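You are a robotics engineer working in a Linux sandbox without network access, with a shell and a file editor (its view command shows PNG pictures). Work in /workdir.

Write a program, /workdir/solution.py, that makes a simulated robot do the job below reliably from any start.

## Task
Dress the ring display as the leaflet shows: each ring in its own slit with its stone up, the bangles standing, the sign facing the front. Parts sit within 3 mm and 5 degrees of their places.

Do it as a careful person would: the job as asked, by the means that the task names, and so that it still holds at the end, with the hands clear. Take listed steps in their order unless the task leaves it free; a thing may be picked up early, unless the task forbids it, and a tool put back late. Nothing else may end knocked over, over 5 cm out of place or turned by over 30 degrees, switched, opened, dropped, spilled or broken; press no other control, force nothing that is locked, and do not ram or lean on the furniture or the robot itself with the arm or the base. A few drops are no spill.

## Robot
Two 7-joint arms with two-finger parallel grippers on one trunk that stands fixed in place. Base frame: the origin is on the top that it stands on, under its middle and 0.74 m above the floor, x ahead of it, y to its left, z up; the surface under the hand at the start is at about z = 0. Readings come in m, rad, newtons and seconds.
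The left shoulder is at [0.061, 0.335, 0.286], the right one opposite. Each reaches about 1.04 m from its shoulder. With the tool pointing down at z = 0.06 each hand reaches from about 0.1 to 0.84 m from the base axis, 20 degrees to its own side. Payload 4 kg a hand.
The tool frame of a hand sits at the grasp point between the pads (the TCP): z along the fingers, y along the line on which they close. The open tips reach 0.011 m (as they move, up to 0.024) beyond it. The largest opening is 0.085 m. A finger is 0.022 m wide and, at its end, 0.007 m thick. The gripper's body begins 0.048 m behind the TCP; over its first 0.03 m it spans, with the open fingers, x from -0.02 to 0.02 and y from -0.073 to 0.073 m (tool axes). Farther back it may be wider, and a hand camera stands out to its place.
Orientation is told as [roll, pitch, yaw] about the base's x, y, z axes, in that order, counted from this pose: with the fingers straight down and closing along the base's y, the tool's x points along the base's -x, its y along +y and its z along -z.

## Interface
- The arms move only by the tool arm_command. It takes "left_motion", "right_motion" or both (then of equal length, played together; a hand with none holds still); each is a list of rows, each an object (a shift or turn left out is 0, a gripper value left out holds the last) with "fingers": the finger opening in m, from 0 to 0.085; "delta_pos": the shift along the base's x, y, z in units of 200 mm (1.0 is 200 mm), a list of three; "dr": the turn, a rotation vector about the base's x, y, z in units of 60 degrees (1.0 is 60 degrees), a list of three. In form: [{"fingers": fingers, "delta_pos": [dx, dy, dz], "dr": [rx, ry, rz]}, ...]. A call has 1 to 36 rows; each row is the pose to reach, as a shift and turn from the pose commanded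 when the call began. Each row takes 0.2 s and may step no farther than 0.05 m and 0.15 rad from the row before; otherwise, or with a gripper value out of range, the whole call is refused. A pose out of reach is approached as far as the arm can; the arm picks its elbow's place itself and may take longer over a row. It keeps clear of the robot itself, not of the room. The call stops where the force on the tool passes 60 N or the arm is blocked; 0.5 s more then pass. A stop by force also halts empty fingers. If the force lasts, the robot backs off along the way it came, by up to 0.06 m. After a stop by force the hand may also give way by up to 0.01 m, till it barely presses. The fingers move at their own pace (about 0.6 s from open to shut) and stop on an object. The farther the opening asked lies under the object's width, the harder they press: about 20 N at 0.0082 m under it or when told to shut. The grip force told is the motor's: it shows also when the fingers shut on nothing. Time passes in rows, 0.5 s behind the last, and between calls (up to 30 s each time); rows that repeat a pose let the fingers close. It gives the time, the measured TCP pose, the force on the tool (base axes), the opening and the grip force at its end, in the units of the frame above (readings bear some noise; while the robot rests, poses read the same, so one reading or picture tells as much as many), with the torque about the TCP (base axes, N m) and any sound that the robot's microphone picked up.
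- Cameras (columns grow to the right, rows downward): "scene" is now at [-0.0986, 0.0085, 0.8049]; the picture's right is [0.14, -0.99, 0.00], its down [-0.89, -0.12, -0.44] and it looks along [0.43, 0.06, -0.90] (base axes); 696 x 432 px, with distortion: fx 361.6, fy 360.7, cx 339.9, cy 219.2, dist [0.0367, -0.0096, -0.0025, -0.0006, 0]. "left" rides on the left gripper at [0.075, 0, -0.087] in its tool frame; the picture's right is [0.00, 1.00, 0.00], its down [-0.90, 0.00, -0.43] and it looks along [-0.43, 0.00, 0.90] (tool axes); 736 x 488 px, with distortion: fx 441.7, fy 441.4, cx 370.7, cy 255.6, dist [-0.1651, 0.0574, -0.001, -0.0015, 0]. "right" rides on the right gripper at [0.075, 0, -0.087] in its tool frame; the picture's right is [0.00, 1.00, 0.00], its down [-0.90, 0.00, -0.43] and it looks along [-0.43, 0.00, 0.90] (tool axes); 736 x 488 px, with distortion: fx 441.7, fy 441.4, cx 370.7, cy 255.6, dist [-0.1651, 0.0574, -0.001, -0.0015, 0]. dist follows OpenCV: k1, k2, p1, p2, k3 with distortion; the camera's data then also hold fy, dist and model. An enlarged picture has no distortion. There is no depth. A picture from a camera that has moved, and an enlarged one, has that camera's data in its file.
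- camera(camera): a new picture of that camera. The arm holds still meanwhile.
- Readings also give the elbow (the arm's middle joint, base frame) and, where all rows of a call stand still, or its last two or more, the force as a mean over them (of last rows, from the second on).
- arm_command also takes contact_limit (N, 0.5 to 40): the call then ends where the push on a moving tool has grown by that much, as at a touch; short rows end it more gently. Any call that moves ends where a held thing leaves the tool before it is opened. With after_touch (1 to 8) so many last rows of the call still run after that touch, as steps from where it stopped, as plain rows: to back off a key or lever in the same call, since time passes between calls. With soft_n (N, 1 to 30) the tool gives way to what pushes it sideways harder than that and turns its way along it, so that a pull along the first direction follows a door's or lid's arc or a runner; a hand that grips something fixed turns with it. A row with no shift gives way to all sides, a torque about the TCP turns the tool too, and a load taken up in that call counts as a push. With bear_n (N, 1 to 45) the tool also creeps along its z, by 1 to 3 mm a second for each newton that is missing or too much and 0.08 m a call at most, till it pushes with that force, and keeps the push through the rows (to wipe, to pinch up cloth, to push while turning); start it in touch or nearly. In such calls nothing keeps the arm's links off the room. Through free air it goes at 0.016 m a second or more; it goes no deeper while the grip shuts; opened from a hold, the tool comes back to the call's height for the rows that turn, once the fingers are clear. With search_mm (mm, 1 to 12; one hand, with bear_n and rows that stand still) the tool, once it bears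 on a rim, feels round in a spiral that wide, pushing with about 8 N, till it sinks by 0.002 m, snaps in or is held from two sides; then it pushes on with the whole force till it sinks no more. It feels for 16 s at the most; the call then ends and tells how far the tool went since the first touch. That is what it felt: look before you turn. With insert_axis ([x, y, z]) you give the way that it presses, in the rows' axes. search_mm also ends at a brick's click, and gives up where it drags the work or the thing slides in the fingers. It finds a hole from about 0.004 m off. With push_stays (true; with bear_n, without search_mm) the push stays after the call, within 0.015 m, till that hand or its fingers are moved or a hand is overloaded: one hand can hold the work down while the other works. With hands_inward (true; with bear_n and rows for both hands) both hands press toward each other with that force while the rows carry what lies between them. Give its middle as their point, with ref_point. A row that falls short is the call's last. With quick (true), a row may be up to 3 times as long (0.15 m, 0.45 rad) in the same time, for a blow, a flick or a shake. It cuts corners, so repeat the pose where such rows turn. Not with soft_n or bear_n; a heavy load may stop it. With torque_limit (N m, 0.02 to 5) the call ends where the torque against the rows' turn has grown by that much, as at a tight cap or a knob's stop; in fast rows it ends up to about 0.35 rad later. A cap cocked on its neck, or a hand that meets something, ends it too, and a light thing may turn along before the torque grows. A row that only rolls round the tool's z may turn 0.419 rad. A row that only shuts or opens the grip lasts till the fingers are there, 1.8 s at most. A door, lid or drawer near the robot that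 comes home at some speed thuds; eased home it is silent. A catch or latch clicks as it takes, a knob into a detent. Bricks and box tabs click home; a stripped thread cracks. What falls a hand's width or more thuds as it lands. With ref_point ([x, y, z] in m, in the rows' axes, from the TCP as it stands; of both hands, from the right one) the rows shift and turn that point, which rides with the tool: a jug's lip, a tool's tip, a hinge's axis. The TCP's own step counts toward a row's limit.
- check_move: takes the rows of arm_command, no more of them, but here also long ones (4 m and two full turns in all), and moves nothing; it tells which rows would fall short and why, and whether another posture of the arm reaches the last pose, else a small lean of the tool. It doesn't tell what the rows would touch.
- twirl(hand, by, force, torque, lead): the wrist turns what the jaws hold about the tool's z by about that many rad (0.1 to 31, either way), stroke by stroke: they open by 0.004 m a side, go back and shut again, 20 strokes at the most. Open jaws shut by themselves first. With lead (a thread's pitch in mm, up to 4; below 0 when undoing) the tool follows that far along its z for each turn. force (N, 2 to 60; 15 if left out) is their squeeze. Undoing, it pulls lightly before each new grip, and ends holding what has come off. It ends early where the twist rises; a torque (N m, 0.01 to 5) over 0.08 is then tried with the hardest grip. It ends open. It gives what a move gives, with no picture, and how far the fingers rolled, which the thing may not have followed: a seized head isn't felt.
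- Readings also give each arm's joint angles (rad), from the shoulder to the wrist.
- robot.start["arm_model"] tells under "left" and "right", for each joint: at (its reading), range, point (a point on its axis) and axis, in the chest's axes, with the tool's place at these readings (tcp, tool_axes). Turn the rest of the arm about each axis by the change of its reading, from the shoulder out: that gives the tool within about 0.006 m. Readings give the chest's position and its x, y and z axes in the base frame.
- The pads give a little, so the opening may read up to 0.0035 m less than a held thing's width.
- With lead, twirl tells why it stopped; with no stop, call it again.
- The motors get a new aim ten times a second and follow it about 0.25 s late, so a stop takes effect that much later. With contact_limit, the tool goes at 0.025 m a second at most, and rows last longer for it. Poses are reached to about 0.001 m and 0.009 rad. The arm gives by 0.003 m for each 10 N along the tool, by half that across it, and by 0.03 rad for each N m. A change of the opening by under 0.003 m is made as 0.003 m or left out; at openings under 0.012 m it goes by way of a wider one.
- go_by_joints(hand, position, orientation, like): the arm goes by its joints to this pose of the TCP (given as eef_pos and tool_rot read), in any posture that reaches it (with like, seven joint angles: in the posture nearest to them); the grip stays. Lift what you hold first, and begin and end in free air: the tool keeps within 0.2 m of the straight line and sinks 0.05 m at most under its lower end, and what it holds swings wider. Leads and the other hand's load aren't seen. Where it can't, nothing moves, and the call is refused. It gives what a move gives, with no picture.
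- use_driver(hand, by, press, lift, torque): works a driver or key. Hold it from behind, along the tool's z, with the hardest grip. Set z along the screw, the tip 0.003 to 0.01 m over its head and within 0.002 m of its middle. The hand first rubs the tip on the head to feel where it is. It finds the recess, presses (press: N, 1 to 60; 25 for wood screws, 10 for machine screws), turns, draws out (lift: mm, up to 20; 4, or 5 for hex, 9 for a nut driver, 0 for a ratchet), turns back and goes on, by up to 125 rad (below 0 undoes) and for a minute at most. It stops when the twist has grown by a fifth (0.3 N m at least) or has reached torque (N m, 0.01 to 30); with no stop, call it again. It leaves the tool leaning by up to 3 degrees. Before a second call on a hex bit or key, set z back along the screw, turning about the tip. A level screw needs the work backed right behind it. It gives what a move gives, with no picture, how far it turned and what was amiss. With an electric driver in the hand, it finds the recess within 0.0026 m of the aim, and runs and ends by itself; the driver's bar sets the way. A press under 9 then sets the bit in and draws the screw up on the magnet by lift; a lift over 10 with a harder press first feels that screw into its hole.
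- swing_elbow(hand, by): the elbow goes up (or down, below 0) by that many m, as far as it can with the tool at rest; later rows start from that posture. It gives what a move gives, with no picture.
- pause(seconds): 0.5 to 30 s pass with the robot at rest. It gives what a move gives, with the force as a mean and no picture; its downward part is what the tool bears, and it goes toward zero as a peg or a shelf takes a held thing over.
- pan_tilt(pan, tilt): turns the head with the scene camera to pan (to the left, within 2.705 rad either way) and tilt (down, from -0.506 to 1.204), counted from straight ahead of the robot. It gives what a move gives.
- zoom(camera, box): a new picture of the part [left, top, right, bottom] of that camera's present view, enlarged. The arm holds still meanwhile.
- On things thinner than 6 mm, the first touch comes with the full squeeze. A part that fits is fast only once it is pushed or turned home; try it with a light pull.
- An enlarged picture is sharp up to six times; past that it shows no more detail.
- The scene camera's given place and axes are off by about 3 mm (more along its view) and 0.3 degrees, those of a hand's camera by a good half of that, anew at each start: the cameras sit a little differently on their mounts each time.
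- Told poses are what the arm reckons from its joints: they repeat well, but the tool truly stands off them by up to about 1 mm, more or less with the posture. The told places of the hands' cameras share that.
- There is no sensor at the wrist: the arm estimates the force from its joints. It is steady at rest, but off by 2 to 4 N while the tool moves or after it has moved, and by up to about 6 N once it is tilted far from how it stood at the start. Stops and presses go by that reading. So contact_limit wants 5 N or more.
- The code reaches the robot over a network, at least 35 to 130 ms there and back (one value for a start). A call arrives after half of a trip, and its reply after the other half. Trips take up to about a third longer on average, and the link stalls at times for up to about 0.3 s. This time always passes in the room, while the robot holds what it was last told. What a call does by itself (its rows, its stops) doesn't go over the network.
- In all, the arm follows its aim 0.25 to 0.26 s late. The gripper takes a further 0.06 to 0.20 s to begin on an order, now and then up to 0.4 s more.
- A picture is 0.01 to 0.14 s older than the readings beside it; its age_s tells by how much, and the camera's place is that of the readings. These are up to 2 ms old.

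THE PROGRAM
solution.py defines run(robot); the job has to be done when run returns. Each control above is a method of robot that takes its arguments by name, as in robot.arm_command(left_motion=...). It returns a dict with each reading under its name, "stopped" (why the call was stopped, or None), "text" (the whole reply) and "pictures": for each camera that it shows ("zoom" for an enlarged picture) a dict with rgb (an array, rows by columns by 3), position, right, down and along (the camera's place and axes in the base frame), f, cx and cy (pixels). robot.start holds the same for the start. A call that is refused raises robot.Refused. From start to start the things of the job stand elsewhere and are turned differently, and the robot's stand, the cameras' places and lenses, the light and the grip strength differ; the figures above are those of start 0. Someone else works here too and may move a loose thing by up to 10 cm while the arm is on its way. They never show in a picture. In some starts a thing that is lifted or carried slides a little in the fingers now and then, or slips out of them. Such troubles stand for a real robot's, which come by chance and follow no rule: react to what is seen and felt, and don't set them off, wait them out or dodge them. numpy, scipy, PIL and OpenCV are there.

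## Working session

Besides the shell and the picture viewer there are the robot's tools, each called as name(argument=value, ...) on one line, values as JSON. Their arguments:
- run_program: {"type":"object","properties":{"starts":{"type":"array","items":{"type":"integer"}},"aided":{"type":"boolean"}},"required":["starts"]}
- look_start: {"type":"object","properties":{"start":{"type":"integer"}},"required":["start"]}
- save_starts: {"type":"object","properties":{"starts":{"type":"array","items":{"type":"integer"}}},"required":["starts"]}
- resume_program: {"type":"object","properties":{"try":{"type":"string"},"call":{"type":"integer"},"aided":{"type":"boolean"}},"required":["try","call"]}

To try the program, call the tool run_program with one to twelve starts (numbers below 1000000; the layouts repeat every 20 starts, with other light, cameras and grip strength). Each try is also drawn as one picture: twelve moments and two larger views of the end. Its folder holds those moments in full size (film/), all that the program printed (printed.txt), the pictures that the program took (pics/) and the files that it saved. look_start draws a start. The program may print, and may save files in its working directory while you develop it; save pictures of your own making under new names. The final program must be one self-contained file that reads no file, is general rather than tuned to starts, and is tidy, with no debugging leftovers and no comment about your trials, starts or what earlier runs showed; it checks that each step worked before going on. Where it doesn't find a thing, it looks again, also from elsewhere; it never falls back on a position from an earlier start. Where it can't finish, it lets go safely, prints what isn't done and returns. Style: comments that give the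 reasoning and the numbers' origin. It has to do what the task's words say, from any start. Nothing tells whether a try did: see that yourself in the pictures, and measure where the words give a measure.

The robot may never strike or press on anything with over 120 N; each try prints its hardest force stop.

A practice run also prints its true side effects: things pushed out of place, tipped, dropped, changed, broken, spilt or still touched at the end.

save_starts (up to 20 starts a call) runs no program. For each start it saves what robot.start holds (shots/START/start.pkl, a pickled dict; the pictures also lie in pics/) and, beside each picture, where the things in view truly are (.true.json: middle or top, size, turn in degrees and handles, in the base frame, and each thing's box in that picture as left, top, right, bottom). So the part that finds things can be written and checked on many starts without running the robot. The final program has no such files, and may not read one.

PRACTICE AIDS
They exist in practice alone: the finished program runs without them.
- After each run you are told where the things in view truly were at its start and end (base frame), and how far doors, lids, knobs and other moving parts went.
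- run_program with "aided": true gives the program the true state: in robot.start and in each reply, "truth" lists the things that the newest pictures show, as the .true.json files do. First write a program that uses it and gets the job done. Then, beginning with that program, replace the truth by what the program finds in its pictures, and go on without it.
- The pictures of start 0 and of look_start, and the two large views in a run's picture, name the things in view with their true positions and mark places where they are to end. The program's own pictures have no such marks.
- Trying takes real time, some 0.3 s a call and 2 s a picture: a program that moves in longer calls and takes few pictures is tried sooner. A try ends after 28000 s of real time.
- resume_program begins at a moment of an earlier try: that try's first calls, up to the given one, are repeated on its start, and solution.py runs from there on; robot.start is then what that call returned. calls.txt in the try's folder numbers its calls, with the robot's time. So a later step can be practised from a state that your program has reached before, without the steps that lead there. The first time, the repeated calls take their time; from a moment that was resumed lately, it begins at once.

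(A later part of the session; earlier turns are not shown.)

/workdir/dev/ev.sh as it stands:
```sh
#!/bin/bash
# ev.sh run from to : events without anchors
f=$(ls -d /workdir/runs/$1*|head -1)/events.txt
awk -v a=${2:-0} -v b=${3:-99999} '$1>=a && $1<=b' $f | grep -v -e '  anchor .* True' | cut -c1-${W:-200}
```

```bash
cd /workdir; for r in 40 41; do echo == $r; W=200 dev/ev.sh 024_start$r | grep -e TROUBLE -e lose -e SURVEY -e DONE -e END -e REFUS -e check -e HOOK| sed -e 's/see \(.*\) (.*DONE/\1/' | cut -c1-170; grep -c swing runs/024_start$r/events.txt; done; echo; W=200 dev/ev.sh 024_start42 | grep -e black -e TROUBLE -e SURVEY -e END | uniq -f2 | head -40
```

```text
== 40
  21   26.0 SURVEY (270.6 -1.0 24.1|0.0 0.0 0.4) frame (190.9 285.0 17.8|-0.1 0.1 40.4); frame (267.4 192.7 17.4|-0.6 0.1 -2.0); pad (414.3 146.6 16.4|9.4 6.4 56.1); pad 
  64   98.9   frame off (-0.1 0.1 0.0|-0.0 -0.0 0.3) T [254  83  30] tilt 0
  82  116.3   lose frame q0.57 c1.50 v0.65 / q0.56 c1.51 v0.65
  82  116.3 TROUBLE the frame slipped out of the fingers
  95  123.3 SURVEY (270.6 -1.0 24.1|0.0 0.0 0.4) frame (257.4 13.8 29.1|-1.7 -0.2 1.7)
 122  158.6   lose frame q0.41 c0.78 v0.72 / q0.40 c0.81 v0.75
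 122  158.6 TROUBLE the frame is not where it was
 135  166.1 SURVEY (270.6 -1.0 24.1|0.0 0.0 0.4) frame (256.4 14.2 28.5|0.1 0.3 0.5)
 141  180.0   frame off (-0.3 -0.6 -0.0|0.1 -0.0 -0.2) T [254  15  30] tilt 0
 167  208.2   pad off (-0.3 0.2 0.5|-0.1 0.7 -0.3) T [254  83  33] tilt 0
 193  237.5   pad off (0.1 -0.3 0.2|-0.0 0.2 0.1) T [254  15  33] tilt 0
 219  263.7   orange ring off (-0.1 -0.2 0.0|1.5 -1.3 -0.3) T [222  83  46] tilt 1
 246  295.3   red ring off (-0.1 0.3 0.0|-1.5 -0.4 0.4) T [243  83  46] tilt 2
 276  333.0   pink ring off (-0.0 -0.1 0.1|1.3 0.5 1.0) T [264  83  46] tilt 1
 307  371.6   pearl ring off (-0.0 0.0 -0.0|-3.7 0.2 -0.1) T [284  84  47] tilt 3
 335  403.7   black ring off (-0.3 -0.0 0.1|-2.5 -1.6 0.6) T [221  16  46] tilt 2
 363  435.3   purple ring off (0.1 0.1 0.1|-2.9 0.1 0.7) T [243  16  46] tilt 3
 392  471.3   green ring off (0.3 0.2 0.1|1.1 1.2 0.2) T [264  15  46] tilt 0
 422  508.8   blue ring off (0.1 0.2 0.0|-3.0 1.0 -0.4) T [285  15  46] tilt 3
 450  542.1   block off (0.3 -0.2 -0.1|0.0 -0.0 0.2) T [254 -68  33] tilt 0
 472  566.2 TROUBLE the gold bangle has slid in the fingers
 482  576.8 TROUBLE the gold bangle did not go in
 492  586.1 TROUBLE the gold bangle did not go in
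 502  595.5 TROUBLE the gold bangle did not go in
 512  604.8 TROUBLE the gold bangle did not go in
 517  613.4   lose gold bangle q0.35 c0.67 v0.01 / q0.47 c0.70 v0.52
 530  621.7 SURVEY (270.6 -1.0 24.1|0.0 0.0 0.4) gold bangle (317.8 228.8 37.9|0.0 0.4 3.0)
 557  659.6   gold bangle off (0.6 -0.5 0.2|-0.0 -1.2 1.4) T [239 -69  64] tilt 7
 577  677.5 TROUBLE the silver bangle has slid in the fingers
 584  682.9 TROUBLE the silver bangle has slid in the fingers
 594  693.9 TROUBLE the silver bangle did not go in
 604  704.4 TROUBLE the silver bangle did not go in
 614  714.9 TROUBLE the silver bangle did not go in
 619  723.2   lose silver bangle q0.36 c0.65 v0.37 / q0.43 c0.86 v0.64
 633  732.6   lose sign q0.62 c0.73 v0.87 / q0.65 c0.70 v0.89
 633  732.6 SURVEY (270.6 -1.0 24.1|0.0 0.0 0.4) silver bangle (317.3 249.6 37.7|-0.0 0.8 -0.4); sign (386.0 39.5 47.1|-0.9 7.4 -3.6)
 661  771.4   silver bangle off (0.4 0.8 -0.2|0.0 0.8 0.9) T [270 -69  64] tilt 4
 688  800.4   sign off (-0.4 0.2 0.1|-0.1 0.4 0.2) T [320 -68  64] tilt 0
 701  809.5 SURVEY (270.6 -1.0 24.1|0.0 0.0 0.4) 
 701  809.5 END real 1076 cpu 103
9
== 41
  21   25.5 SURVEY (260.7 -95.6 24.1|0.0 0.0 0.1) frame (148.3 164.8 16.4|-0.5 -7.9 -0.8); frame (222.3 94.1 17.1|-0.6 -0.1 0.1); pad (386.4 89.8 16.7|-0.1 0.6 146.6); pa
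  68  110.1   frame off (-0.3 0.4 0.1|-0.1 0.0 -0.3) T [254 -17  30] tilt 0
  95  137.5   frame off (-0.0 -0.1 0.0|-0.1 0.0 0.1) T [254 -84  30] tilt 0
 122  165.4   pad off (-0.5 -0.2 0.2|0.0 0.2 0.2) T [254 -17  33] tilt 0
 148  193.7   pad off (0.4 0.0 0.2|-0.0 0.2 0.0) T [254 -84  33] tilt 0
 178  230.4   orange ring off (-0.2 -0.2 0.0|0.4 -0.5 -0.2) T [222 -17  46] tilt 0
 210  273.3   red ring off (0.3 0.0 0.2|3.5 0.4 0.7) T [243 -17  46] tilt 3
 245  323.2   pink ring off (0.3 -0.0 0.2|2.8 0.5 -0.8) T [264 -17  46] tilt 2
 260  345.2 TROUBLE the fingers did not shut on the pearl ring as they should
 267  357.6 TROUBLE the pearl ring lies otherwise than it seemed to
 300  406.4   pearl ring off (0.4 -0.1 0.2|1.3 0.8 0.6) T [285 -17  47] tilt 1
 366  485.9   black ring off (-0.3 -0.0 0.1|4.6 -1.7 0.1) T [221 -84  46] tilt 4
 394  519.5   purple ring off (0.2 0.2 0.2|-3.3 0.8 0.4) T [243 -84  46] tilt 3
 422  547.1   green ring off (0.1 0.2 0.1|0.0 0.4 0.0) T [264 -84  46] tilt 0
 445  575.8 TROUBLE the blue ring has slid in the fingers
 458  588.8   blue ring off (-0.1 -0.1 -0.0|3.4 0.8 0.4) T [284 -84  46] tilt 3
 488  627.2   block off (0.4 0.1 -0.1|-0.0 -0.0 -0.0) T [ 254 -168   33] tilt 0
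 517  660.6   gold bangle off (-0.7 0.9 0.2|0.0 0.1 1.7) T [ 238 -168   64] tilt 7
 540  685.1 TROUBLE the silver bangle did not go in
 550  695.4 TROUBLE the silver bangle did not go in
 557  699.5 TROUBLE the silver bangle has slid in the fingers
 567  710.3 TROUBLE the silver bangle did not go in
 577  720.5 TROUBLE the silver bangle did not go in
 582  728.8   lose silver bangle q0.39 c0.75 v0.38 / q0.50 c0.76 v0.54
 595  737.3 SURVEY (260.7 -95.6 24.1|0.0 0.0 0.1) silver bangle (334.2 150.8 38.2|0.0 0.7 0.7)
 609  760.6   lose silver bangle q0.62 c0.84 v0.18 / q0.55 c1.81 v0.20
 609  760.6 TROUBLE the silver bangle slipped out of the fingers
 611  761.3 TROUBLE the left arm stopped short: stopped in row 1 (left hand): the held thing left the tool; the commanded pose is now the measured one
 637  787.8   sign off (0.9 -0.6 0.1|0.0 2.1 0.1) T [ 321 -169   64] tilt 2
 650  796.9 SURVEY (260.7 -95.6 24.1|0.0 0.0 0.1) silver bangle (298.9 136.3 10.7|20.3 86.9 20.2)
 673  827.0 REFUSED go_by_joints it found no way there; nothing moved
 673  827.0 TROUBLE the left arm refused: it found no way there; nothing moved
 682  836.3 REFUSED go_by_joints it found no way there; nothing moved
 682  836.3 TROUBLE the left arm refused: it found no way there; nothing moved
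 726  905.4   silver bangle off (0.2 0.2 0.1|0.0 -1.7 -0.0) T [ 270 -169   64] tilt 26
 740  915.8 SURVEY (260.7 -95.6 24.1|0.0 0.0 0.1) 
 740  915.8 END real 1124 cpu 94
18

  21   26.2 SURVEY (265.8 51.1 24.1|0.0 0.0 0.0) frame (169.0 251.0 17.0|-1.0 0.0 24.0); frame (227.7 326.2 17.7|0.1 0.0 0.1); pad (393.9 235.9 18.2|-0.4 -0.2 116.3); pad (305.9 407.1 15.4|-15.8 3.0 1
 132  182.1 TROUBLE the pad is not where it was
 145  191.3 SURVEY (265.8 51.1 24.1|0.0 0.0 0.0) pad (326.2 458.6 8.9|0.0 -0.6 17.5)
 283  375.2 TROUBLE the pearl ring has slid in the fingers
 296  388.4 TAKE black ring (216.6 -133.5 25.4|-0.4 1.9 0.4) left w12 c0.0 tool (212.8 -133.3 60.1|0.4 -1.9 -179.6) -> (215.9 67.1 78.5|-0.0 -0.4 180.0) 
 302  398.6   see black ring (217.0 -133.9 25.6|-0.9 0.8 0.1) q0.41 c0.60 s0.06 / *q0.35 c0.67 s0.03 m0.47  T [ 219 -135   29] tilt 1
 306  401.4   see black ring (216.9 -133.9 25.7|-1.4 0.1 -0.3) q0.35 c1.35 s0.07 / *q0.35 c1.35 s0.07 m0.94  T [ 219 -135   29] tilt 1
 310  407.1 PUT black ring (216.8 -133.8 55.2|-1.4 0.1 -0.3) left w12 c0.0 tool (211.9 -132.9 89.7|1.4 -0.2 179.7) -> (215.8 67.1 78.4|-0.0 -0.6 180.0) 
 323  420.9   see black ring (220.9 66.6 43.1|85.8 1.2 0.5) q0.27 c0.70 s-0.02 / *q0.34 c0.62 s0.01 m0.08 off (-0.1 -0.2 0.1|85.8 0.9 0.2) T [223  68  44] tilt 69
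 323  420.9 TROUBLE no grip or no way for the black ring
 543  683.6 TROUBLE the sign is not where it was
 556  693.9   lose black ring q0.52 c0.62 v0.72 / q0.43 c0.47 v0.88
 556  693.9 SURVEY (265.8 51.1 24.1|0.0 0.0 0.0) black ring None; sign (318.5 -16.9 62.6|0.0 8.9 -1.0)
 597  743.1 TROUBLE the deck is not to be seen
 617  751.4 SURVEY (265.8 51.1 24.1|0.0 0.0 0.0) black ring None
 623  766.7 TROUBLE no grip or no way for the black ring
 636  777.5   lose black ring q0.53 c0.64 v0.72 / q0.37 c0.64 v0.84
 636  777.5 SURVEY (265.8 51.1 24.1|0.0 0.0 0.0) black ring None
 636  777.5 END real 933 cpu 104
```

```bash
cd /workdir && ls && ls runs | tail -20 && wc -l src/* && cat dev/mk.sh && cat dev/hook.py && cat dev/ev.sh
```

```text
__pycache__
dev
pics
runs
shots
solution.py
src
start0
v
012_start0
013_start0
014_start0
015_start0
016_start0
017_start0
018_start0
019_start0
020_start0
021_start0
022_start0
022_start21
022_start22
022_start23
023_start0
023_start21
023_start22
024_start40
024_start41
024_start42
   28 src/00_head.py
  119 src/10_geometry.py
  153 src/20_shapes.py
  342 src/30_vision.py
   56 src/40_gripper.py
  246 src/50_arm.py
  209 src/60_parts.py
  193 src/70_table.py
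  127 src/80_planner.py
  357 src/90_job.py
 1830 total
#!/bin/bash
# mk.sh [extra.py|-] [run call]  builds solution.py with the recorder (and a saved state); mk.sh final builds the plain file
cd /workdir
if [ "$1" = final ]; then cat src/[0-9]*.py > solution.py; else
 cat src/[0-9]*.py > solution.py
 [ -n "$1" -a "$1" != - ] && cat $1 >> solution.py
 [ -n "$2" ] && python - $2 $3 >> solution.py <<'P'
import sys,pickle,glob,base64
b,S=pickle.load(open(glob.glob(f'/workdir/runs/{sys.argv[1]}*/states.pkl')[0],'rb')); c=int(sys.argv[2])
if c not in S: print(list(S),file=sys.stderr)
print('\n_RESUME, _BASE = %r, %d'%(base64.b64encode(pickle.dumps(S[c])),c))
P
 cat dev/hook.py >> solution.py
fi
python -m py_compile solution.py && wc -l solution.py


# ---- development only
import pickle as _pk, time as _tm, traceback as _tb
_EV = []
class _Rec:
    def __init__(s, robot): s._r = robot; s.start = robot.start; s.Refused = robot.Refused; s.t = 0; s.n = 0; s.truth = None; s.f = open('log.pkls', 'wb'); s.add(('start', {}, robot.start))
    def add(s, x): _pk.dump(x, s.f); s.n += 1
    def __getattr__(s, name):
        def call(**kw):
            try: r = getattr(s._r, name)(**kw)
            except s.Refused as e:
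                s.add((name, kw, 'REFUSED ' + str(e))); _note('REFUSED', name, e); raise
            if name == 'camera': s.truth = r.get('truth')
            q = dict(r); s.t = r.get('time', s.t)
            q['pictures'] = {k: dict(p, rgb=cv2.imencode('.png', p['rgb'])[1]) for k, p in (r.get('pictures') or {}).items() if name in ('camera', 'zoom')}
            s.add((name, kw, q))
            if name == 'swing_elbow': _note('  swing', r['text'][:0], r[kw['hand'] + '_elbow'])
            if name == 'check_move' and 'fall short' in r['text']: _note('  check:', r['text'][:260].replace('\n', ' '))
            return r
        return call
def _sh(T): return 'None' if T is None else '(%.1f %.1f %.1f|%.1f %.1f %.1f)' % (*T[:3, 3], *Rotation.from_matrix(T[:3, :3]).as_euler('xyz', True))
def _note(*a): _EV.append('%4d %6.1f ' % (_REC.n - 1 + _BASE, _REC.t) + ' '.join(map(str, a))); open('events.txt', 'a').write(_EV[-1] + '\n')
def _wrap(cls, name, after=None, before=None):
    f = getattr(cls, name)
    def g(self, *a, **k):
        b = before(self, *a, **k) if before else None
        if isinstance(b, str): _note(b)
        try: r = f(self, *a, **k)
        except Trouble as e:
            if not hasattr(e, 'told'): e.told = 1; _note('TROUBLE', e)
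            raise
        if after:
            try: m = after(self, r, b, *a, **k)
            except Exception as e: m = 'HOOK ' + name + ' ' + repr(e)
            if m: _note(m)
        return r
    setattr(cls, name, g)
_fit = fit; _FITS = []
def fit(shape, views, guesses, *a, **k):
    r = _fit(shape, views, guesses, *a, **k); _FITS.append(r); return r
_q = lambda i=-1: 'q%.2f c%.2f s%.2f' % (_FITS[i].quality, _FITS[i].coverage, _FITS[i].score)
def _rel(part):
    if part.pose is None or part.place.host.pose is None: return ''
    d = inv(part.alike(part.place.pose)) @ part.pose
    return 'off ' + _sh(d) if norm(d[:3, 3]) < 30 else ''
def _tr(p):
    tr = _REC.truth
    if not tr or p.pose is None: return ''
    tr = tr['things'] if isinstance(tr, dict) else tr
    key = {'frame': 'frame', 'pad': 'ring pad', 'block': 'block', 'sign': 'sign'}.get(p.name, p.name.split()[0] + ' ')
    c = apply(p.pose, p.shape.bounds.mean(0)[None])[0]
    b = min([x for x in tr if key in x['name']] or [None], key=lambda x: x and norm(np.array(x['centre']) * 1000 - c))
    return 'T %s tilt %s' % ((np.array(b['centre']) * 1000).round().astype(int), b['tilt']) if b else 'T unseen'
_J = []
_wrap(Job, 'run', before=lambda s: _J.append(s))
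_wrap(Planner, 'plan', after=lambda s, pl, b, p: '%s %s %s %s w%.0f c%.1f tool %s -> %s %s' % ('PUT' if pl.arm.load else 'TAKE', p.name, _sh(p.pose), pl.arm.side, pl.grip.width, pl.grip.cost, _sh(p.pose @ pl.grip.tool @ DOWN), _sh(pl.goal @ pl.grip.tool @ DOWN), ('HANDOVER ' + _sh(pl.goal @ pl.next_grip.tool @ DOWN) if pl.next_grip else '' if pl.place is p.place else 'REFUGE')))
_wrap(Job, 'anchor', after=lambda s, r, b, arm, *a: '  anchor %s %s %s bias %s' % (arm.side, r, _q(), arm.bias.round(1)))
def _mine(p, n=3):
    k = [f for f in _FITS[-n:] if f.pose is p.pose]
    return ' / '.join(('*' if f.pose is p.pose else '') + 'q%.2f c%.2f s%.2f' % (f.quality, f.coverage, f.score) for f in _FITS[-n:])
_wrap(Job, 'see', before=lambda s, *a: len(_FITS), after=lambda s, r, b, arm, p, vs, *a: '  see %s %s %s m%.2f %s%s %s' % (p.name, _sh(p.pose), _mine(p, len(_FITS) - b), max(p.match(v, p.pose) for v in vs), 'DONE ' * int(p.done), _rel(p), _tr(p)))
_wrap(Job, 'see_host', before=lambda s, arm, h, v: h.pose, after=lambda s, r, b, arm, h, v: '  host d %s %s' % (_sh(inv(b) @ h.pose), _q()) if h is not s.table.stand else None)
_wrap(Job, 'see_load', before=lambda s, arm, v: (arm.hold, len(_FITS)), after=lambda s, r, b, arm, v: '  load d %s %s %s' % (_sh(inv(b[0]) @ arm.hold), _mine(arm.load, len(_FITS) - b[1]), _rel(arm.load)) + _tr(arm.load))
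_wrap(Job, 'grasp', before=lambda s, arm, p, g: p.pose @ g.tool, after=lambda s, r, b, arm, p, g: '  grasp gap %.1f err %s' % (arm.gap, _sh(inv(b) @ arm.pose)))
_wrap(Job, 'set_down', before=lambda s, a: 'SET DOWN'); _wrap(Job, 'search_from', after=lambda s, r, b, x, y: 'SEARCHED %.0f %.0f lost %s' % (x, y, [p.name for p in s.table.parts if p.pose is None]))
_wrap(Job, 'release', before=lambda s, arm: '  release %s F %s' % (_rel(arm.load), arm.force))
_wrap(Arm, 'go_by_joints'); _wrap(Job, 'travel'); _wrap(Job, 'park'); _wrap(Job, 'put'); _wrap(Job, 'step')
_wrap(Arm, 'follow', after=lambda s, r, b, *a, **k: '  touch F %s %s' % (s.force, _rel(s.load) if s.load else '') if r else None)
_wrap(Arm, 'calibrate', after=lambda s, r, b, p: '  calibrate %s %s %s' % (s.side, _q(), s.mount[:3, 3].round(2)))
_wrap(Table, 'survey', before=lambda s: [p.pose for p in s.parts], after=lambda s, r, b: 'SURVEY ' + _sh(s.stand.pose) + ' ' + '; '.join('%s %s' % (p.name, _sh(p.pose)) for p, o in zip(s.parts, b) if p.pose is None or p.pose is not o))
_wrap(Part, 'lose', before=lambda s: '  lose %s %s' % (s.name, ' / '.join('q%.2f c%.2f v%.2f' % (f.quality, f.coverage, f.variety) for f in _FITS[-2:])))
_AF = 'bias mount parked hold failed aim shut_at white'.split()
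_STATES = {}
def _save(J):
    import copy
    T = J.table
    _STATES[_REC.n - 1 + _BASE] = copy.deepcopy(dict(table={k: v for k, v in vars(T).items() if k in ()}, things=[{k: v for k, v in vars(t).items() if k in 'pose done last missed tries'.split()} for t in [T.stand, T.leaflet, T.basket] + T.parts],
        arms=[dict({k: v for k, v in vars(a).items() if k in _AF}, load=T.parts.index(a.load) if a.load else None) for a in J.arms]))
def _restore(J, st):
    T = J.table; vars(T).update(st['table'])
    for t, d in zip([T.stand, T.leaflet, T.basket] + T.parts, st['things']): vars(t).update(d)
    for a, d in zip(J.arms, st['arms']):
        vars(a).update(d); a.load = None if d['load'] is None else T.parts[d['load']]; a.read(_REC.start)
_wrap(Job, 'step', before=lambda s, p: _save(s))
_RESUME, _BASE = globals().get('_RESUME'), globals().get('_BASE', 0)
if _RESUME and _RESUME != "none":
    import base64 as _b64
    Job.insist = (lambda f: lambda s, a, *r: True if (a.__name__ == 'calibrate' or not getattr(s, 'began', 0) and not setattr(s, 'began', 1)) else f(s, a, *r))(Job.insist)
    _wrap(Job, '__init__', after=lambda s, r, b, rb: _restore(s, _pk.loads(_b64.b64decode(_RESUME))))
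_pr = print
def print(*a):
    if not str(a[0]).startswith('Trying'): _pr(*a)
def _limit(s, p):
    if _REC.t > globals().get('_TMAX', 1300): raise SystemError('time')
_wrap(Job, 'step', before=_limit)
_run = globals().get('experiment', run)
def run(robot):
    global _REC
    np.set_printoptions(precision=1, suppress=True, linewidth=200)
    _REC = _Rec(robot); t = _tm.time(); open('events.txt', 'w')
    if _RESUME:
        _REC.start = dict(robot.pause(seconds=0.5), pictures={k: robot.camera(camera=k)['pictures'][k] for k in ('left', 'right')}); _REC.f = open('log.pkls', 'wb'); _REC.n = 0; _REC.add(('start', {}, _REC.start)); globals()['_BASE'] += 3
    try: _run(_REC)
    except Exception as e: _note(_tb.format_exc()); print('CRASH', repr(e))
    finally:
        _note('END real %.0f cpu %.0f' % (_tm.time() - t, _tm.process_time()))
        _REC.f.close(); _pk.dump((_BASE, _STATES), open('states.pkl', 'wb'))
#!/bin/bash
# ev.sh run from to : events without anchors
f=$(ls -d /workdir/runs/$1*|head -1)/events.txt
awk -v a=${2:-0} -v b=${3:-99999} '$1>=a && $1<=b' $f | grep -v -e '  anchor .* True' | cut -c1-${W:-200}
```

```bash
cd /workdir && cat src/00_head* src/10_geometry* src/20_shapes*
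```

```text
"""Dress the ring display as its leaflet shows.

Lengths are in mm and angles in rad. A pose is a 4x4 matrix into the base frame.

Every thing is found by fitting a model of its edges to the pictures: first in the
scene camera's, then in those of the hand that takes it. A held part is measured
again, together with its place, just before it goes in, and checked afterwards.
"""
import itertools
from contextlib import suppress
from dataclasses import dataclass, field, replace
from functools import cached_property

import cv2
import numpy as np
from numpy.lib.stride_tricks import sliding_window_view
from numpy.linalg import inv, norm
from scipy.spatial import KDTree
from scipy.spatial.transform import Rotation

DEG = np.pi / 180
X, Y, Z = np.eye(3)


class Trouble(Exception):
    """A step did not work out; the job decides whether to try again."""


# ---------------------------------------------------------------- geometry

def pose(shift=(0, 0, 0), turn=(0, 0, 0)):
    """A pose from a shift and a rotation vector; both may be stacks."""
    shift, turn = np.broadcast_arrays(np.array(shift, float), np.array(turn, float))
    matrix = np.zeros(shift.shape[:-1] + (4, 4))
    matrix[..., :3, :3] = Rotation.from_rotvec(turn.copy()).as_matrix()
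    matrix[..., :3, 3] = shift
    matrix[..., 3, 3] = 1
    return matrix


def apply(matrix, points):
    """Points (n x 3) moved by one pose or by each of a stack."""
    return points @ np.swapaxes(matrix[..., :3, :3], -1, -2) + matrix[..., None, :3, 3]


def rotvec(matrix):
    return Rotation.from_matrix(matrix[..., :3, :3]).as_rotvec()


def nudged(matrix, shift=(0, 0, 0), turn=(0, 0, 0)):
    """The pose shifted, and turned about its own origin, in the base's axes."""
    result = pose(shift, turn) @ matrix
    result[..., :3, 3] = matrix[..., :3, 3] + shift
    return result


def apart(a, b):
    """Distance and angle between two poses."""
    return norm(a[..., :3, 3] - b[..., :3, 3], axis=-1), norm(rotvec(inv(a) @ b), axis=-1)


def unit(vector):
    return vector / (norm(vector, axis=-1, keepdims=True) + 1e-12)


def angle_between(a, b):
    return np.arctan2(norm(np.cross(a, b), axis=-1), np.sum(a * b, -1))


def swing(a, b):
    """The shortest turn that takes direction a to direction b."""
    return unit(np.cross(a, b)) * angle_between(a, b)


def box(x, y, z):
    """A box from its three spans; a single number is a half span about zero."""
    return np.array([span if np.ndim(span) else (-span, span) for span in (x, y, z)], float).T


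def grid(xs, ys, zs):
    return np.array(list(itertools.product(xs, ys, zs)), float)


def corners(a_box):
    return grid(*a_box.T)


def carved(solid, hollow):
    """The slabs that are left of a box round a hollow."""
    if (np.minimum(solid[1], hollow[1]) <= np.maximum(solid[0], hollow[0])).any():
        return [solid]
    slabs, core = [], solid.copy()
    for axis, side in itertools.product((2, 1, 0), (0, 1)):
        slab = core.copy()
        slab[1 - side, axis] = hollow[side, axis]
        if slab[1, axis] > slab[0, axis]:
            slabs.append(slab)
            core[side, axis] = hollow[side, axis]
    return slabs


def ray_spans(starts, ways, boxes):
    """How far along each ray it enters and leaves each box."""
    scale = 1 / np.where(abs(ways) < 1e-9, 1e-9, ways)[..., None, :]
    low, high = ((boxes[:, side] - starts[..., None, :]) * scale for side in (0, 1))
    return np.minimum(low, high).max(-1), np.maximum(low, high).min(-1)


def placed_boxes(poses, boxes):
    """Boxes that ride on poses, as rows: middle, three axes, half sizes."""
    middles = apply(poses, boxes.mean(1))
    axes = np.swapaxes(poses[..., None, :3, :3], -1, -2)
    rows = np.zeros(middles.shape[:-1] + (5, 3))
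    rows[..., 0, :], rows[..., 1:4, :], rows[..., 4, :] = middles, axes, (boxes[:, 1] - boxes[:, 0]) / 2
    return rows


def separation(a, b):
    """The gap between pairs of placed boxes along their best separating axis."""
    crossed = np.cross(a[:, 1:4, None], b[:, None, 1:4]).reshape(-1, 9, 3)
    axes = unit(np.concatenate([a[:, 1:4], b[:, 1:4], crossed], 1))
    gaps = abs(axes @ (a[:, 0] - b[:, 0])[..., None])
    for rows in (a, b):
        gaps = gaps - abs(axes @ np.swapaxes(rows[:, 1:4], 1, 2)) @ rows[:, 4, :, None]
    return np.where(norm(axes, axis=2) > 0.5, gaps[..., 0], -np.inf).max(1)


def clearance(moving, fixed, ample=30):
    """The least gap, up to `ample`, between each set of moving boxes and the fixed ones."""
    def extent(rows):
        return np.einsum("...ij,...i->...j", abs(rows[..., 1:4, :]), rows[..., 4, :])

    rough = abs(moving[:, :, None, 0] - fixed[:, 0]) - extent(moving)[:, :, None] - extent(fixed)
    which, one, other = np.nonzero(rough.max(-1) < ample)
    least = np.full(len(moving), float(ample))
    np.minimum.at(least, which, separation(moving[which, one], fixed[other]))
    return least


def between(a, b, step=45, turn=0.13):
    """Poses on the straight way from a to b, without a, in steps no longer than given."""
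    distance, angle = apart(a, b)
    count = int(max(distance / step, angle / turn)) + 1
    share = np.arange(1, count + 1)[:, None] / count
    return nudged(a, share * (b - a)[:3, 3], share * rotvec(b @ inv(a)))


# ---------------------------------------------------------------- shapes

class Shape:
    """A thing's edges, for finding it, and its solid boxes, for keeping clear of it.

    An edge point has a place, a direction and, where the edge is the outline of a
    rounded rod, the two half axes of the rod's section and the side that it lies on.
    The tinted points are those whose colour tells the thing from others of its shape.
    """

    def __init__(self, edges, solids, pockets=(), opaque=None, tinted=()):
        self.edges, self.tinted = np.vstack(edges), np.reshape(tinted, (-1, 3))
        self.points, self.tangents, self.axis_a, self.axis_b = np.split(self.edges, 4, axis=1)
        self.pockets = np.reshape(pockets, (-1, 2, 3))
        self.opaque = np.reshape(solids if opaque is None else opaque, (-1, 2, 3))
        # A recess takes a finger, and light. A slot is too narrow for either.
        self.recesses = self.pockets[np.ptp(self.pockets, axis=1)[:, :2].min(1) > 22]
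        for recess in self.recesses:
            solids = [slab for solid in solids for slab in carved(solid, recess)]
        self.solids = np.array(solids)
        self.bounds = np.array([self.solids[:, 0].min(0), self.solids[:, 1].max(0)])
        self.radius = norm(corners(self.bounds), axis=1).max()

    def outline(self, eyes):
        """The edge points as seen from each eye, and the normals of their planes of sight."""
        planes = unit(np.cross(self.tangents, self.points - eyes))
        a, b = (np.sum(planes * axis, -1, keepdims=True) for axis in (self.axis_a, self.axis_b))
        return self.points + (a * self.axis_a + b * self.axis_b) / (np.hypot(a, b) + 1e-9), planes

    def hides(self, points, eyes, own=False):
        """Which points the shape covers from the eyes. What stands in a slot is lost in its shadow."""
        if not len(self.opaque):
            return np.zeros(points.shape[:-1], bool)
        ways = unit(eyes - points)
        free = np.zeros(points.shape[:-1] + (1,))
        hollows = self.pockets if own else self.recesses
        if len(hollows):
            enter, leave = ray_spans(points, ways, hollows + [[-0.2], [0.2]])
            free = np.where((enter <= 0) & (leave > 0), leave, 0).max(-1, keepdims=True)
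        enter, leave = ray_spans(points, ways, self.opaque + ([[0.15], [-0.15]] if own else 0))
        return (leave > np.maximum(enter, free)).any(-1)


def line(a, b, spacing, rod=0):
    """Edge points along a straight edge, or along the left-hand outline of a rod of that radius."""
    a, b = np.array(a, float), np.array(b, float)
    count = max(round(norm(b - a) / spacing), 2)
    along = unit(b - a)
    first = unit(np.cross(along, Z if abs(along[2]) < 0.9 else X))
    points = a + (b - a) * (np.arange(count)[:, None] + 0.5) / count
    return np.hstack([points, np.tile([*along, *rod * first, *rod * np.cross(along, first)], (count, 1))])


def rim(a_box, spacing, level=1):
    """The four edges round a box's top, or with level 0 round its bottom."""
    (x0, y0, _), (x1, y1, _) = a_box
    ring = [(x, y, a_box[level, 2]) for x, y in ((x0, y0), (x1, y0), (x1, y1), (x0, y1), (x0, y0))]
    return np.vstack([line(a, b, spacing) for a, b in zip(ring, ring[1:])])


def box_edges(a_box, spacing):
    uprights = [line((x, y, a_box[0, 2]), (x, y, a_box[1, 2]), spacing)
                for x in a_box[:, 0] for y in a_box[:, 1]]
    # The foot is often lost in its own shadow, so it gets fewer points.
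    return np.vstack([rim(a_box, spacing), rim(a_box, 2 * spacing, 0)] + uprights)


def hoop(centre, normal, radius, count, radial, axial, sides=(1, -1)):
    """Both outlines of a round band whose section has these half widths."""
    first = unit(np.cross(normal, Y))
    angles = np.linspace(0, 2 * np.pi, count, endpoint=False)[:, None]
    out = np.cos(angles) * first + np.sin(angles) * np.cross(normal, first)
    return np.vstack([np.hstack([centre + radius * out, side * np.cross(normal, out), radial * out,
                                 np.tile(axial * normal, (count, 1))]) for side in sides])


def slotted(body, slots, spacing, lined=False, tinted=()):
    """A box with slots in its top. A lined slot has a rolled lip along either side."""
    edges = [box_edges(body, spacing)] + [rim(slot, spacing) for slot in slots]
    for (x0, y0, _), (x1, y1, top) in slots if lined else ():
        edges += [line((x1 - 2, y0 + 2, top - 1.4), (x1 - 2, y1 - 2, top - 1.4), 0.7 * spacing, 1),
                  line((x0 + 2, y1 - 2, top - 1.4), (x0 + 2, y0 + 2, top - 1.4), 0.7 * spacing, 1)]
    return Shape(edges, [body], slots, tinted=tinted)


def joined(*shapes):
    return Shape([shape.edges for shape in shapes], np.vstack([shape.opaque for shape in shapes]),
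                 np.vstack([shape.pockets for shape in shapes]))


def row_of(xs, x, y, z):
    return np.array([box(x, y, z) + (centre, 0, 0) for centre in xs])


# All sizes were measured in close pictures of the things. As a part sits on the deck,
# its x points to the back and its z up.
SLITS = (-31.5, -10.5, 10.5, 31.5)
BANGLE_SLOTS = (-16, 16)
FRAME_HOLLOW = box(46.8, 20.3, (-5.5, 9.1))
FRAME = Shape([box_edges(box(48.9, 22.35, (-9.5, 9.1)), 6), rim(FRAME_HOLLOW, 6), rim(FRAME_HOLLOW, 8, 0)],
              [box(48.9, 22.35, (-9.5, 9.1))], [FRAME_HOLLOW], tinted=grid((-25, 0, 25), (-8, 0, 8), [-5.5]))
PAD = slotted(box(46, 19.5, 9), row_of(SLITS, 5.25, 12.6, (-2, 9)), 6, True, grid((-41, 0, 41), (-14, 0, 14), [9]))
BLOCK = slotted(box(35, 29, 13), row_of(BANGLE_SLOTS, 6.6, 26.1, (-2, 13)), 6, True, grid((-29, 0, 29), (-18, 0, 18), [13]))
CARD = box(1.5, 35, 37.5)
SIGN = Shape([box_edges(CARD, 4), line((-1.5, -31.4, 33.9), (-1.5, 31.4, 33.9), 4)]     # the printed border
             + [line((-1.5, y, -25), (-1.5, y, 33.9), 4) for y in (-31.4, 31.4)]
             # Seen edge on, only the short edges tell where it is.
             + [line((-1, y, z), (1, y, z), 0.4) for y in (-35, 35) for z in (-37.5, 37.5)], [CARD],
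             tinted=grid([-1.5], (-25, 0, 25), (-18, 29)))
BANGLE = Shape([hoop(0, X, 29.7, 70, 1, 3)] + [line(-1.5 * end, 1.5 * end, 0.4, 30.7) for end in (X, -X)],
               [box(3, 30.7, 13), box(3, 23, 23), box(3, 13, 30.7)],
               opaque=(), tinted=hoop(0, X, 30, 24, 0, 0, (1,))[:, :3])
BAND = hoop(0, X, 9.4, 32, 0.85, 1.3)
BAND_BOXES = [box(1.6, 10.3, 5), box(1.6, 8, 8), box(1.6, 5, 10.3)]
RING = Shape([BAND, hoop(13.2 * Z, Z, 5, 30, 0.8, 0.9, (-1,)), hoop(13.9 * Z, Z, 4.65, 22, 0, 0, (1,))],
             BAND_BOXES + [box(5.7, 5.7, (11, 16.6))],
             opaque=[box(3.7, 1.5, (11.5, 13.6)), box(1.5, 3.7, (11.5, 13.6)), box(2.8, 2.8, (11.5, 13.6))],
             tinted=np.vstack([hoop(15.8 * Z, Z, 1.4, 5, 0, 0, (1,)), hoop(14.8 * Z, Z, 3.3, 10, 0, 0, (1,))])[:, :3])
PEARL_RING = Shape([BAND] + [hoop(13.9 * Z, normal, 0, 16, 4.8, 4.8, (1,)) for normal in (X, Z)],
                   BAND_BOXES + [box(4.8, 4.8, (9.1, 18.7))], opaque=[box(2.5, 2.5, (11.4, 16.4))],
                   tinted=hoop(15 * Z, Z, 1.8, 7, 0, 0, (1,))[:, :3])

# The deck and the holders stand fixed on a felt board. The origin is the middle of the deck's top.
DECK_TOP, FELT = 24.1, -15.6
FRAME_RECESSES = [box(50, 23.5, (-5, 0)) + (-14, y, 0) for y in (83, 16)]
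BLOCK_RECESS = box(36, 30, (-5, 0)) + (-14, -68, 0)
RECESSES = FRAME_RECESSES + [BLOCK_RECESS]
SOCKET = np.array([52, -68, 0])
DECK = joined(Shape([box_edges(box(75, 125, (FELT, 0)), 12)]
                    + [rim(recess, 8, level) for recess in RECESSES for level in (0, 1)],
                    [box(75, 125, (FELT, 0))], RECESSES),
              slotted(box(8, 42, (0, 11)) + SOCKET, [box(2.05, 35.85, (1, 11)) + SOCKET], 7))
BOARD = box((-100, 140), 350, (-DECK_TOP, FELT))
RING_HOLDERS, HOLDER_SLITS = np.array([(-35, -185, 0), (-35, -250, 0)]), (-42, -14, 14, 42)
BANGLE_HOLDER, HOLDER_SLOTS = np.array([82, -205, 0]), (-19, 19)
SIGN_HOLDER = np.array([115, 40, 0])
STAND = joined(DECK,
               Shape([rim(BOARD - Z, 20), rim(box((-94, 134), 344, (FELT, FELT)), 20)], [BOARD]),
               *[slotted(box(56, 18, (FELT, 0)) + holder, row_of(HOLDER_SLITS, 5.5, 12.7, (-11, 0)) + holder, 14)
                 for holder in RING_HOLDERS],
               slotted(box(38, 30, (FELT, 2)) + BANGLE_HOLDER,
                       row_of(HOLDER_SLOTS, 5.75, 26.1, (-12, 2)) + BANGLE_HOLDER, 14),
               slotted(box(8, 42, (FELT, -5.5)) + SIGN_HOLDER, [box(2.05, 35.85, (-15, -5.5)) + SIGN_HOLDER], 14))

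# Two more things to keep clear of: the leaflet, known by the grid of its panels, and a basket.
LEAFLET = Shape([line((0, -202, z), (0, 202, z), 12) for z in (7.6, 95, 183, 271)]
                + [line((0, y, 0), (0, y, 271), 12) for y in (-210, -202, 0, 202, 210)]
                + [line((0, -210, 0), (0, 210, 0), 12)], [box((0, 60), 212, (0, 303))], opaque=())
BASKET = Shape([line((-110, side * y, z), (110, side * y, z), 10) for side in (1, -1) for y, z in ((117, 84), (113, 0))]
               + [line((side * x, -90, z), (side * x, 90, z), 10) for side in (1, -1) for x, z in ((142, 84), (137, 0))],
               [box(146, 121, (0, 95))], opaque=[box(132, 108, (0, 80))])
```

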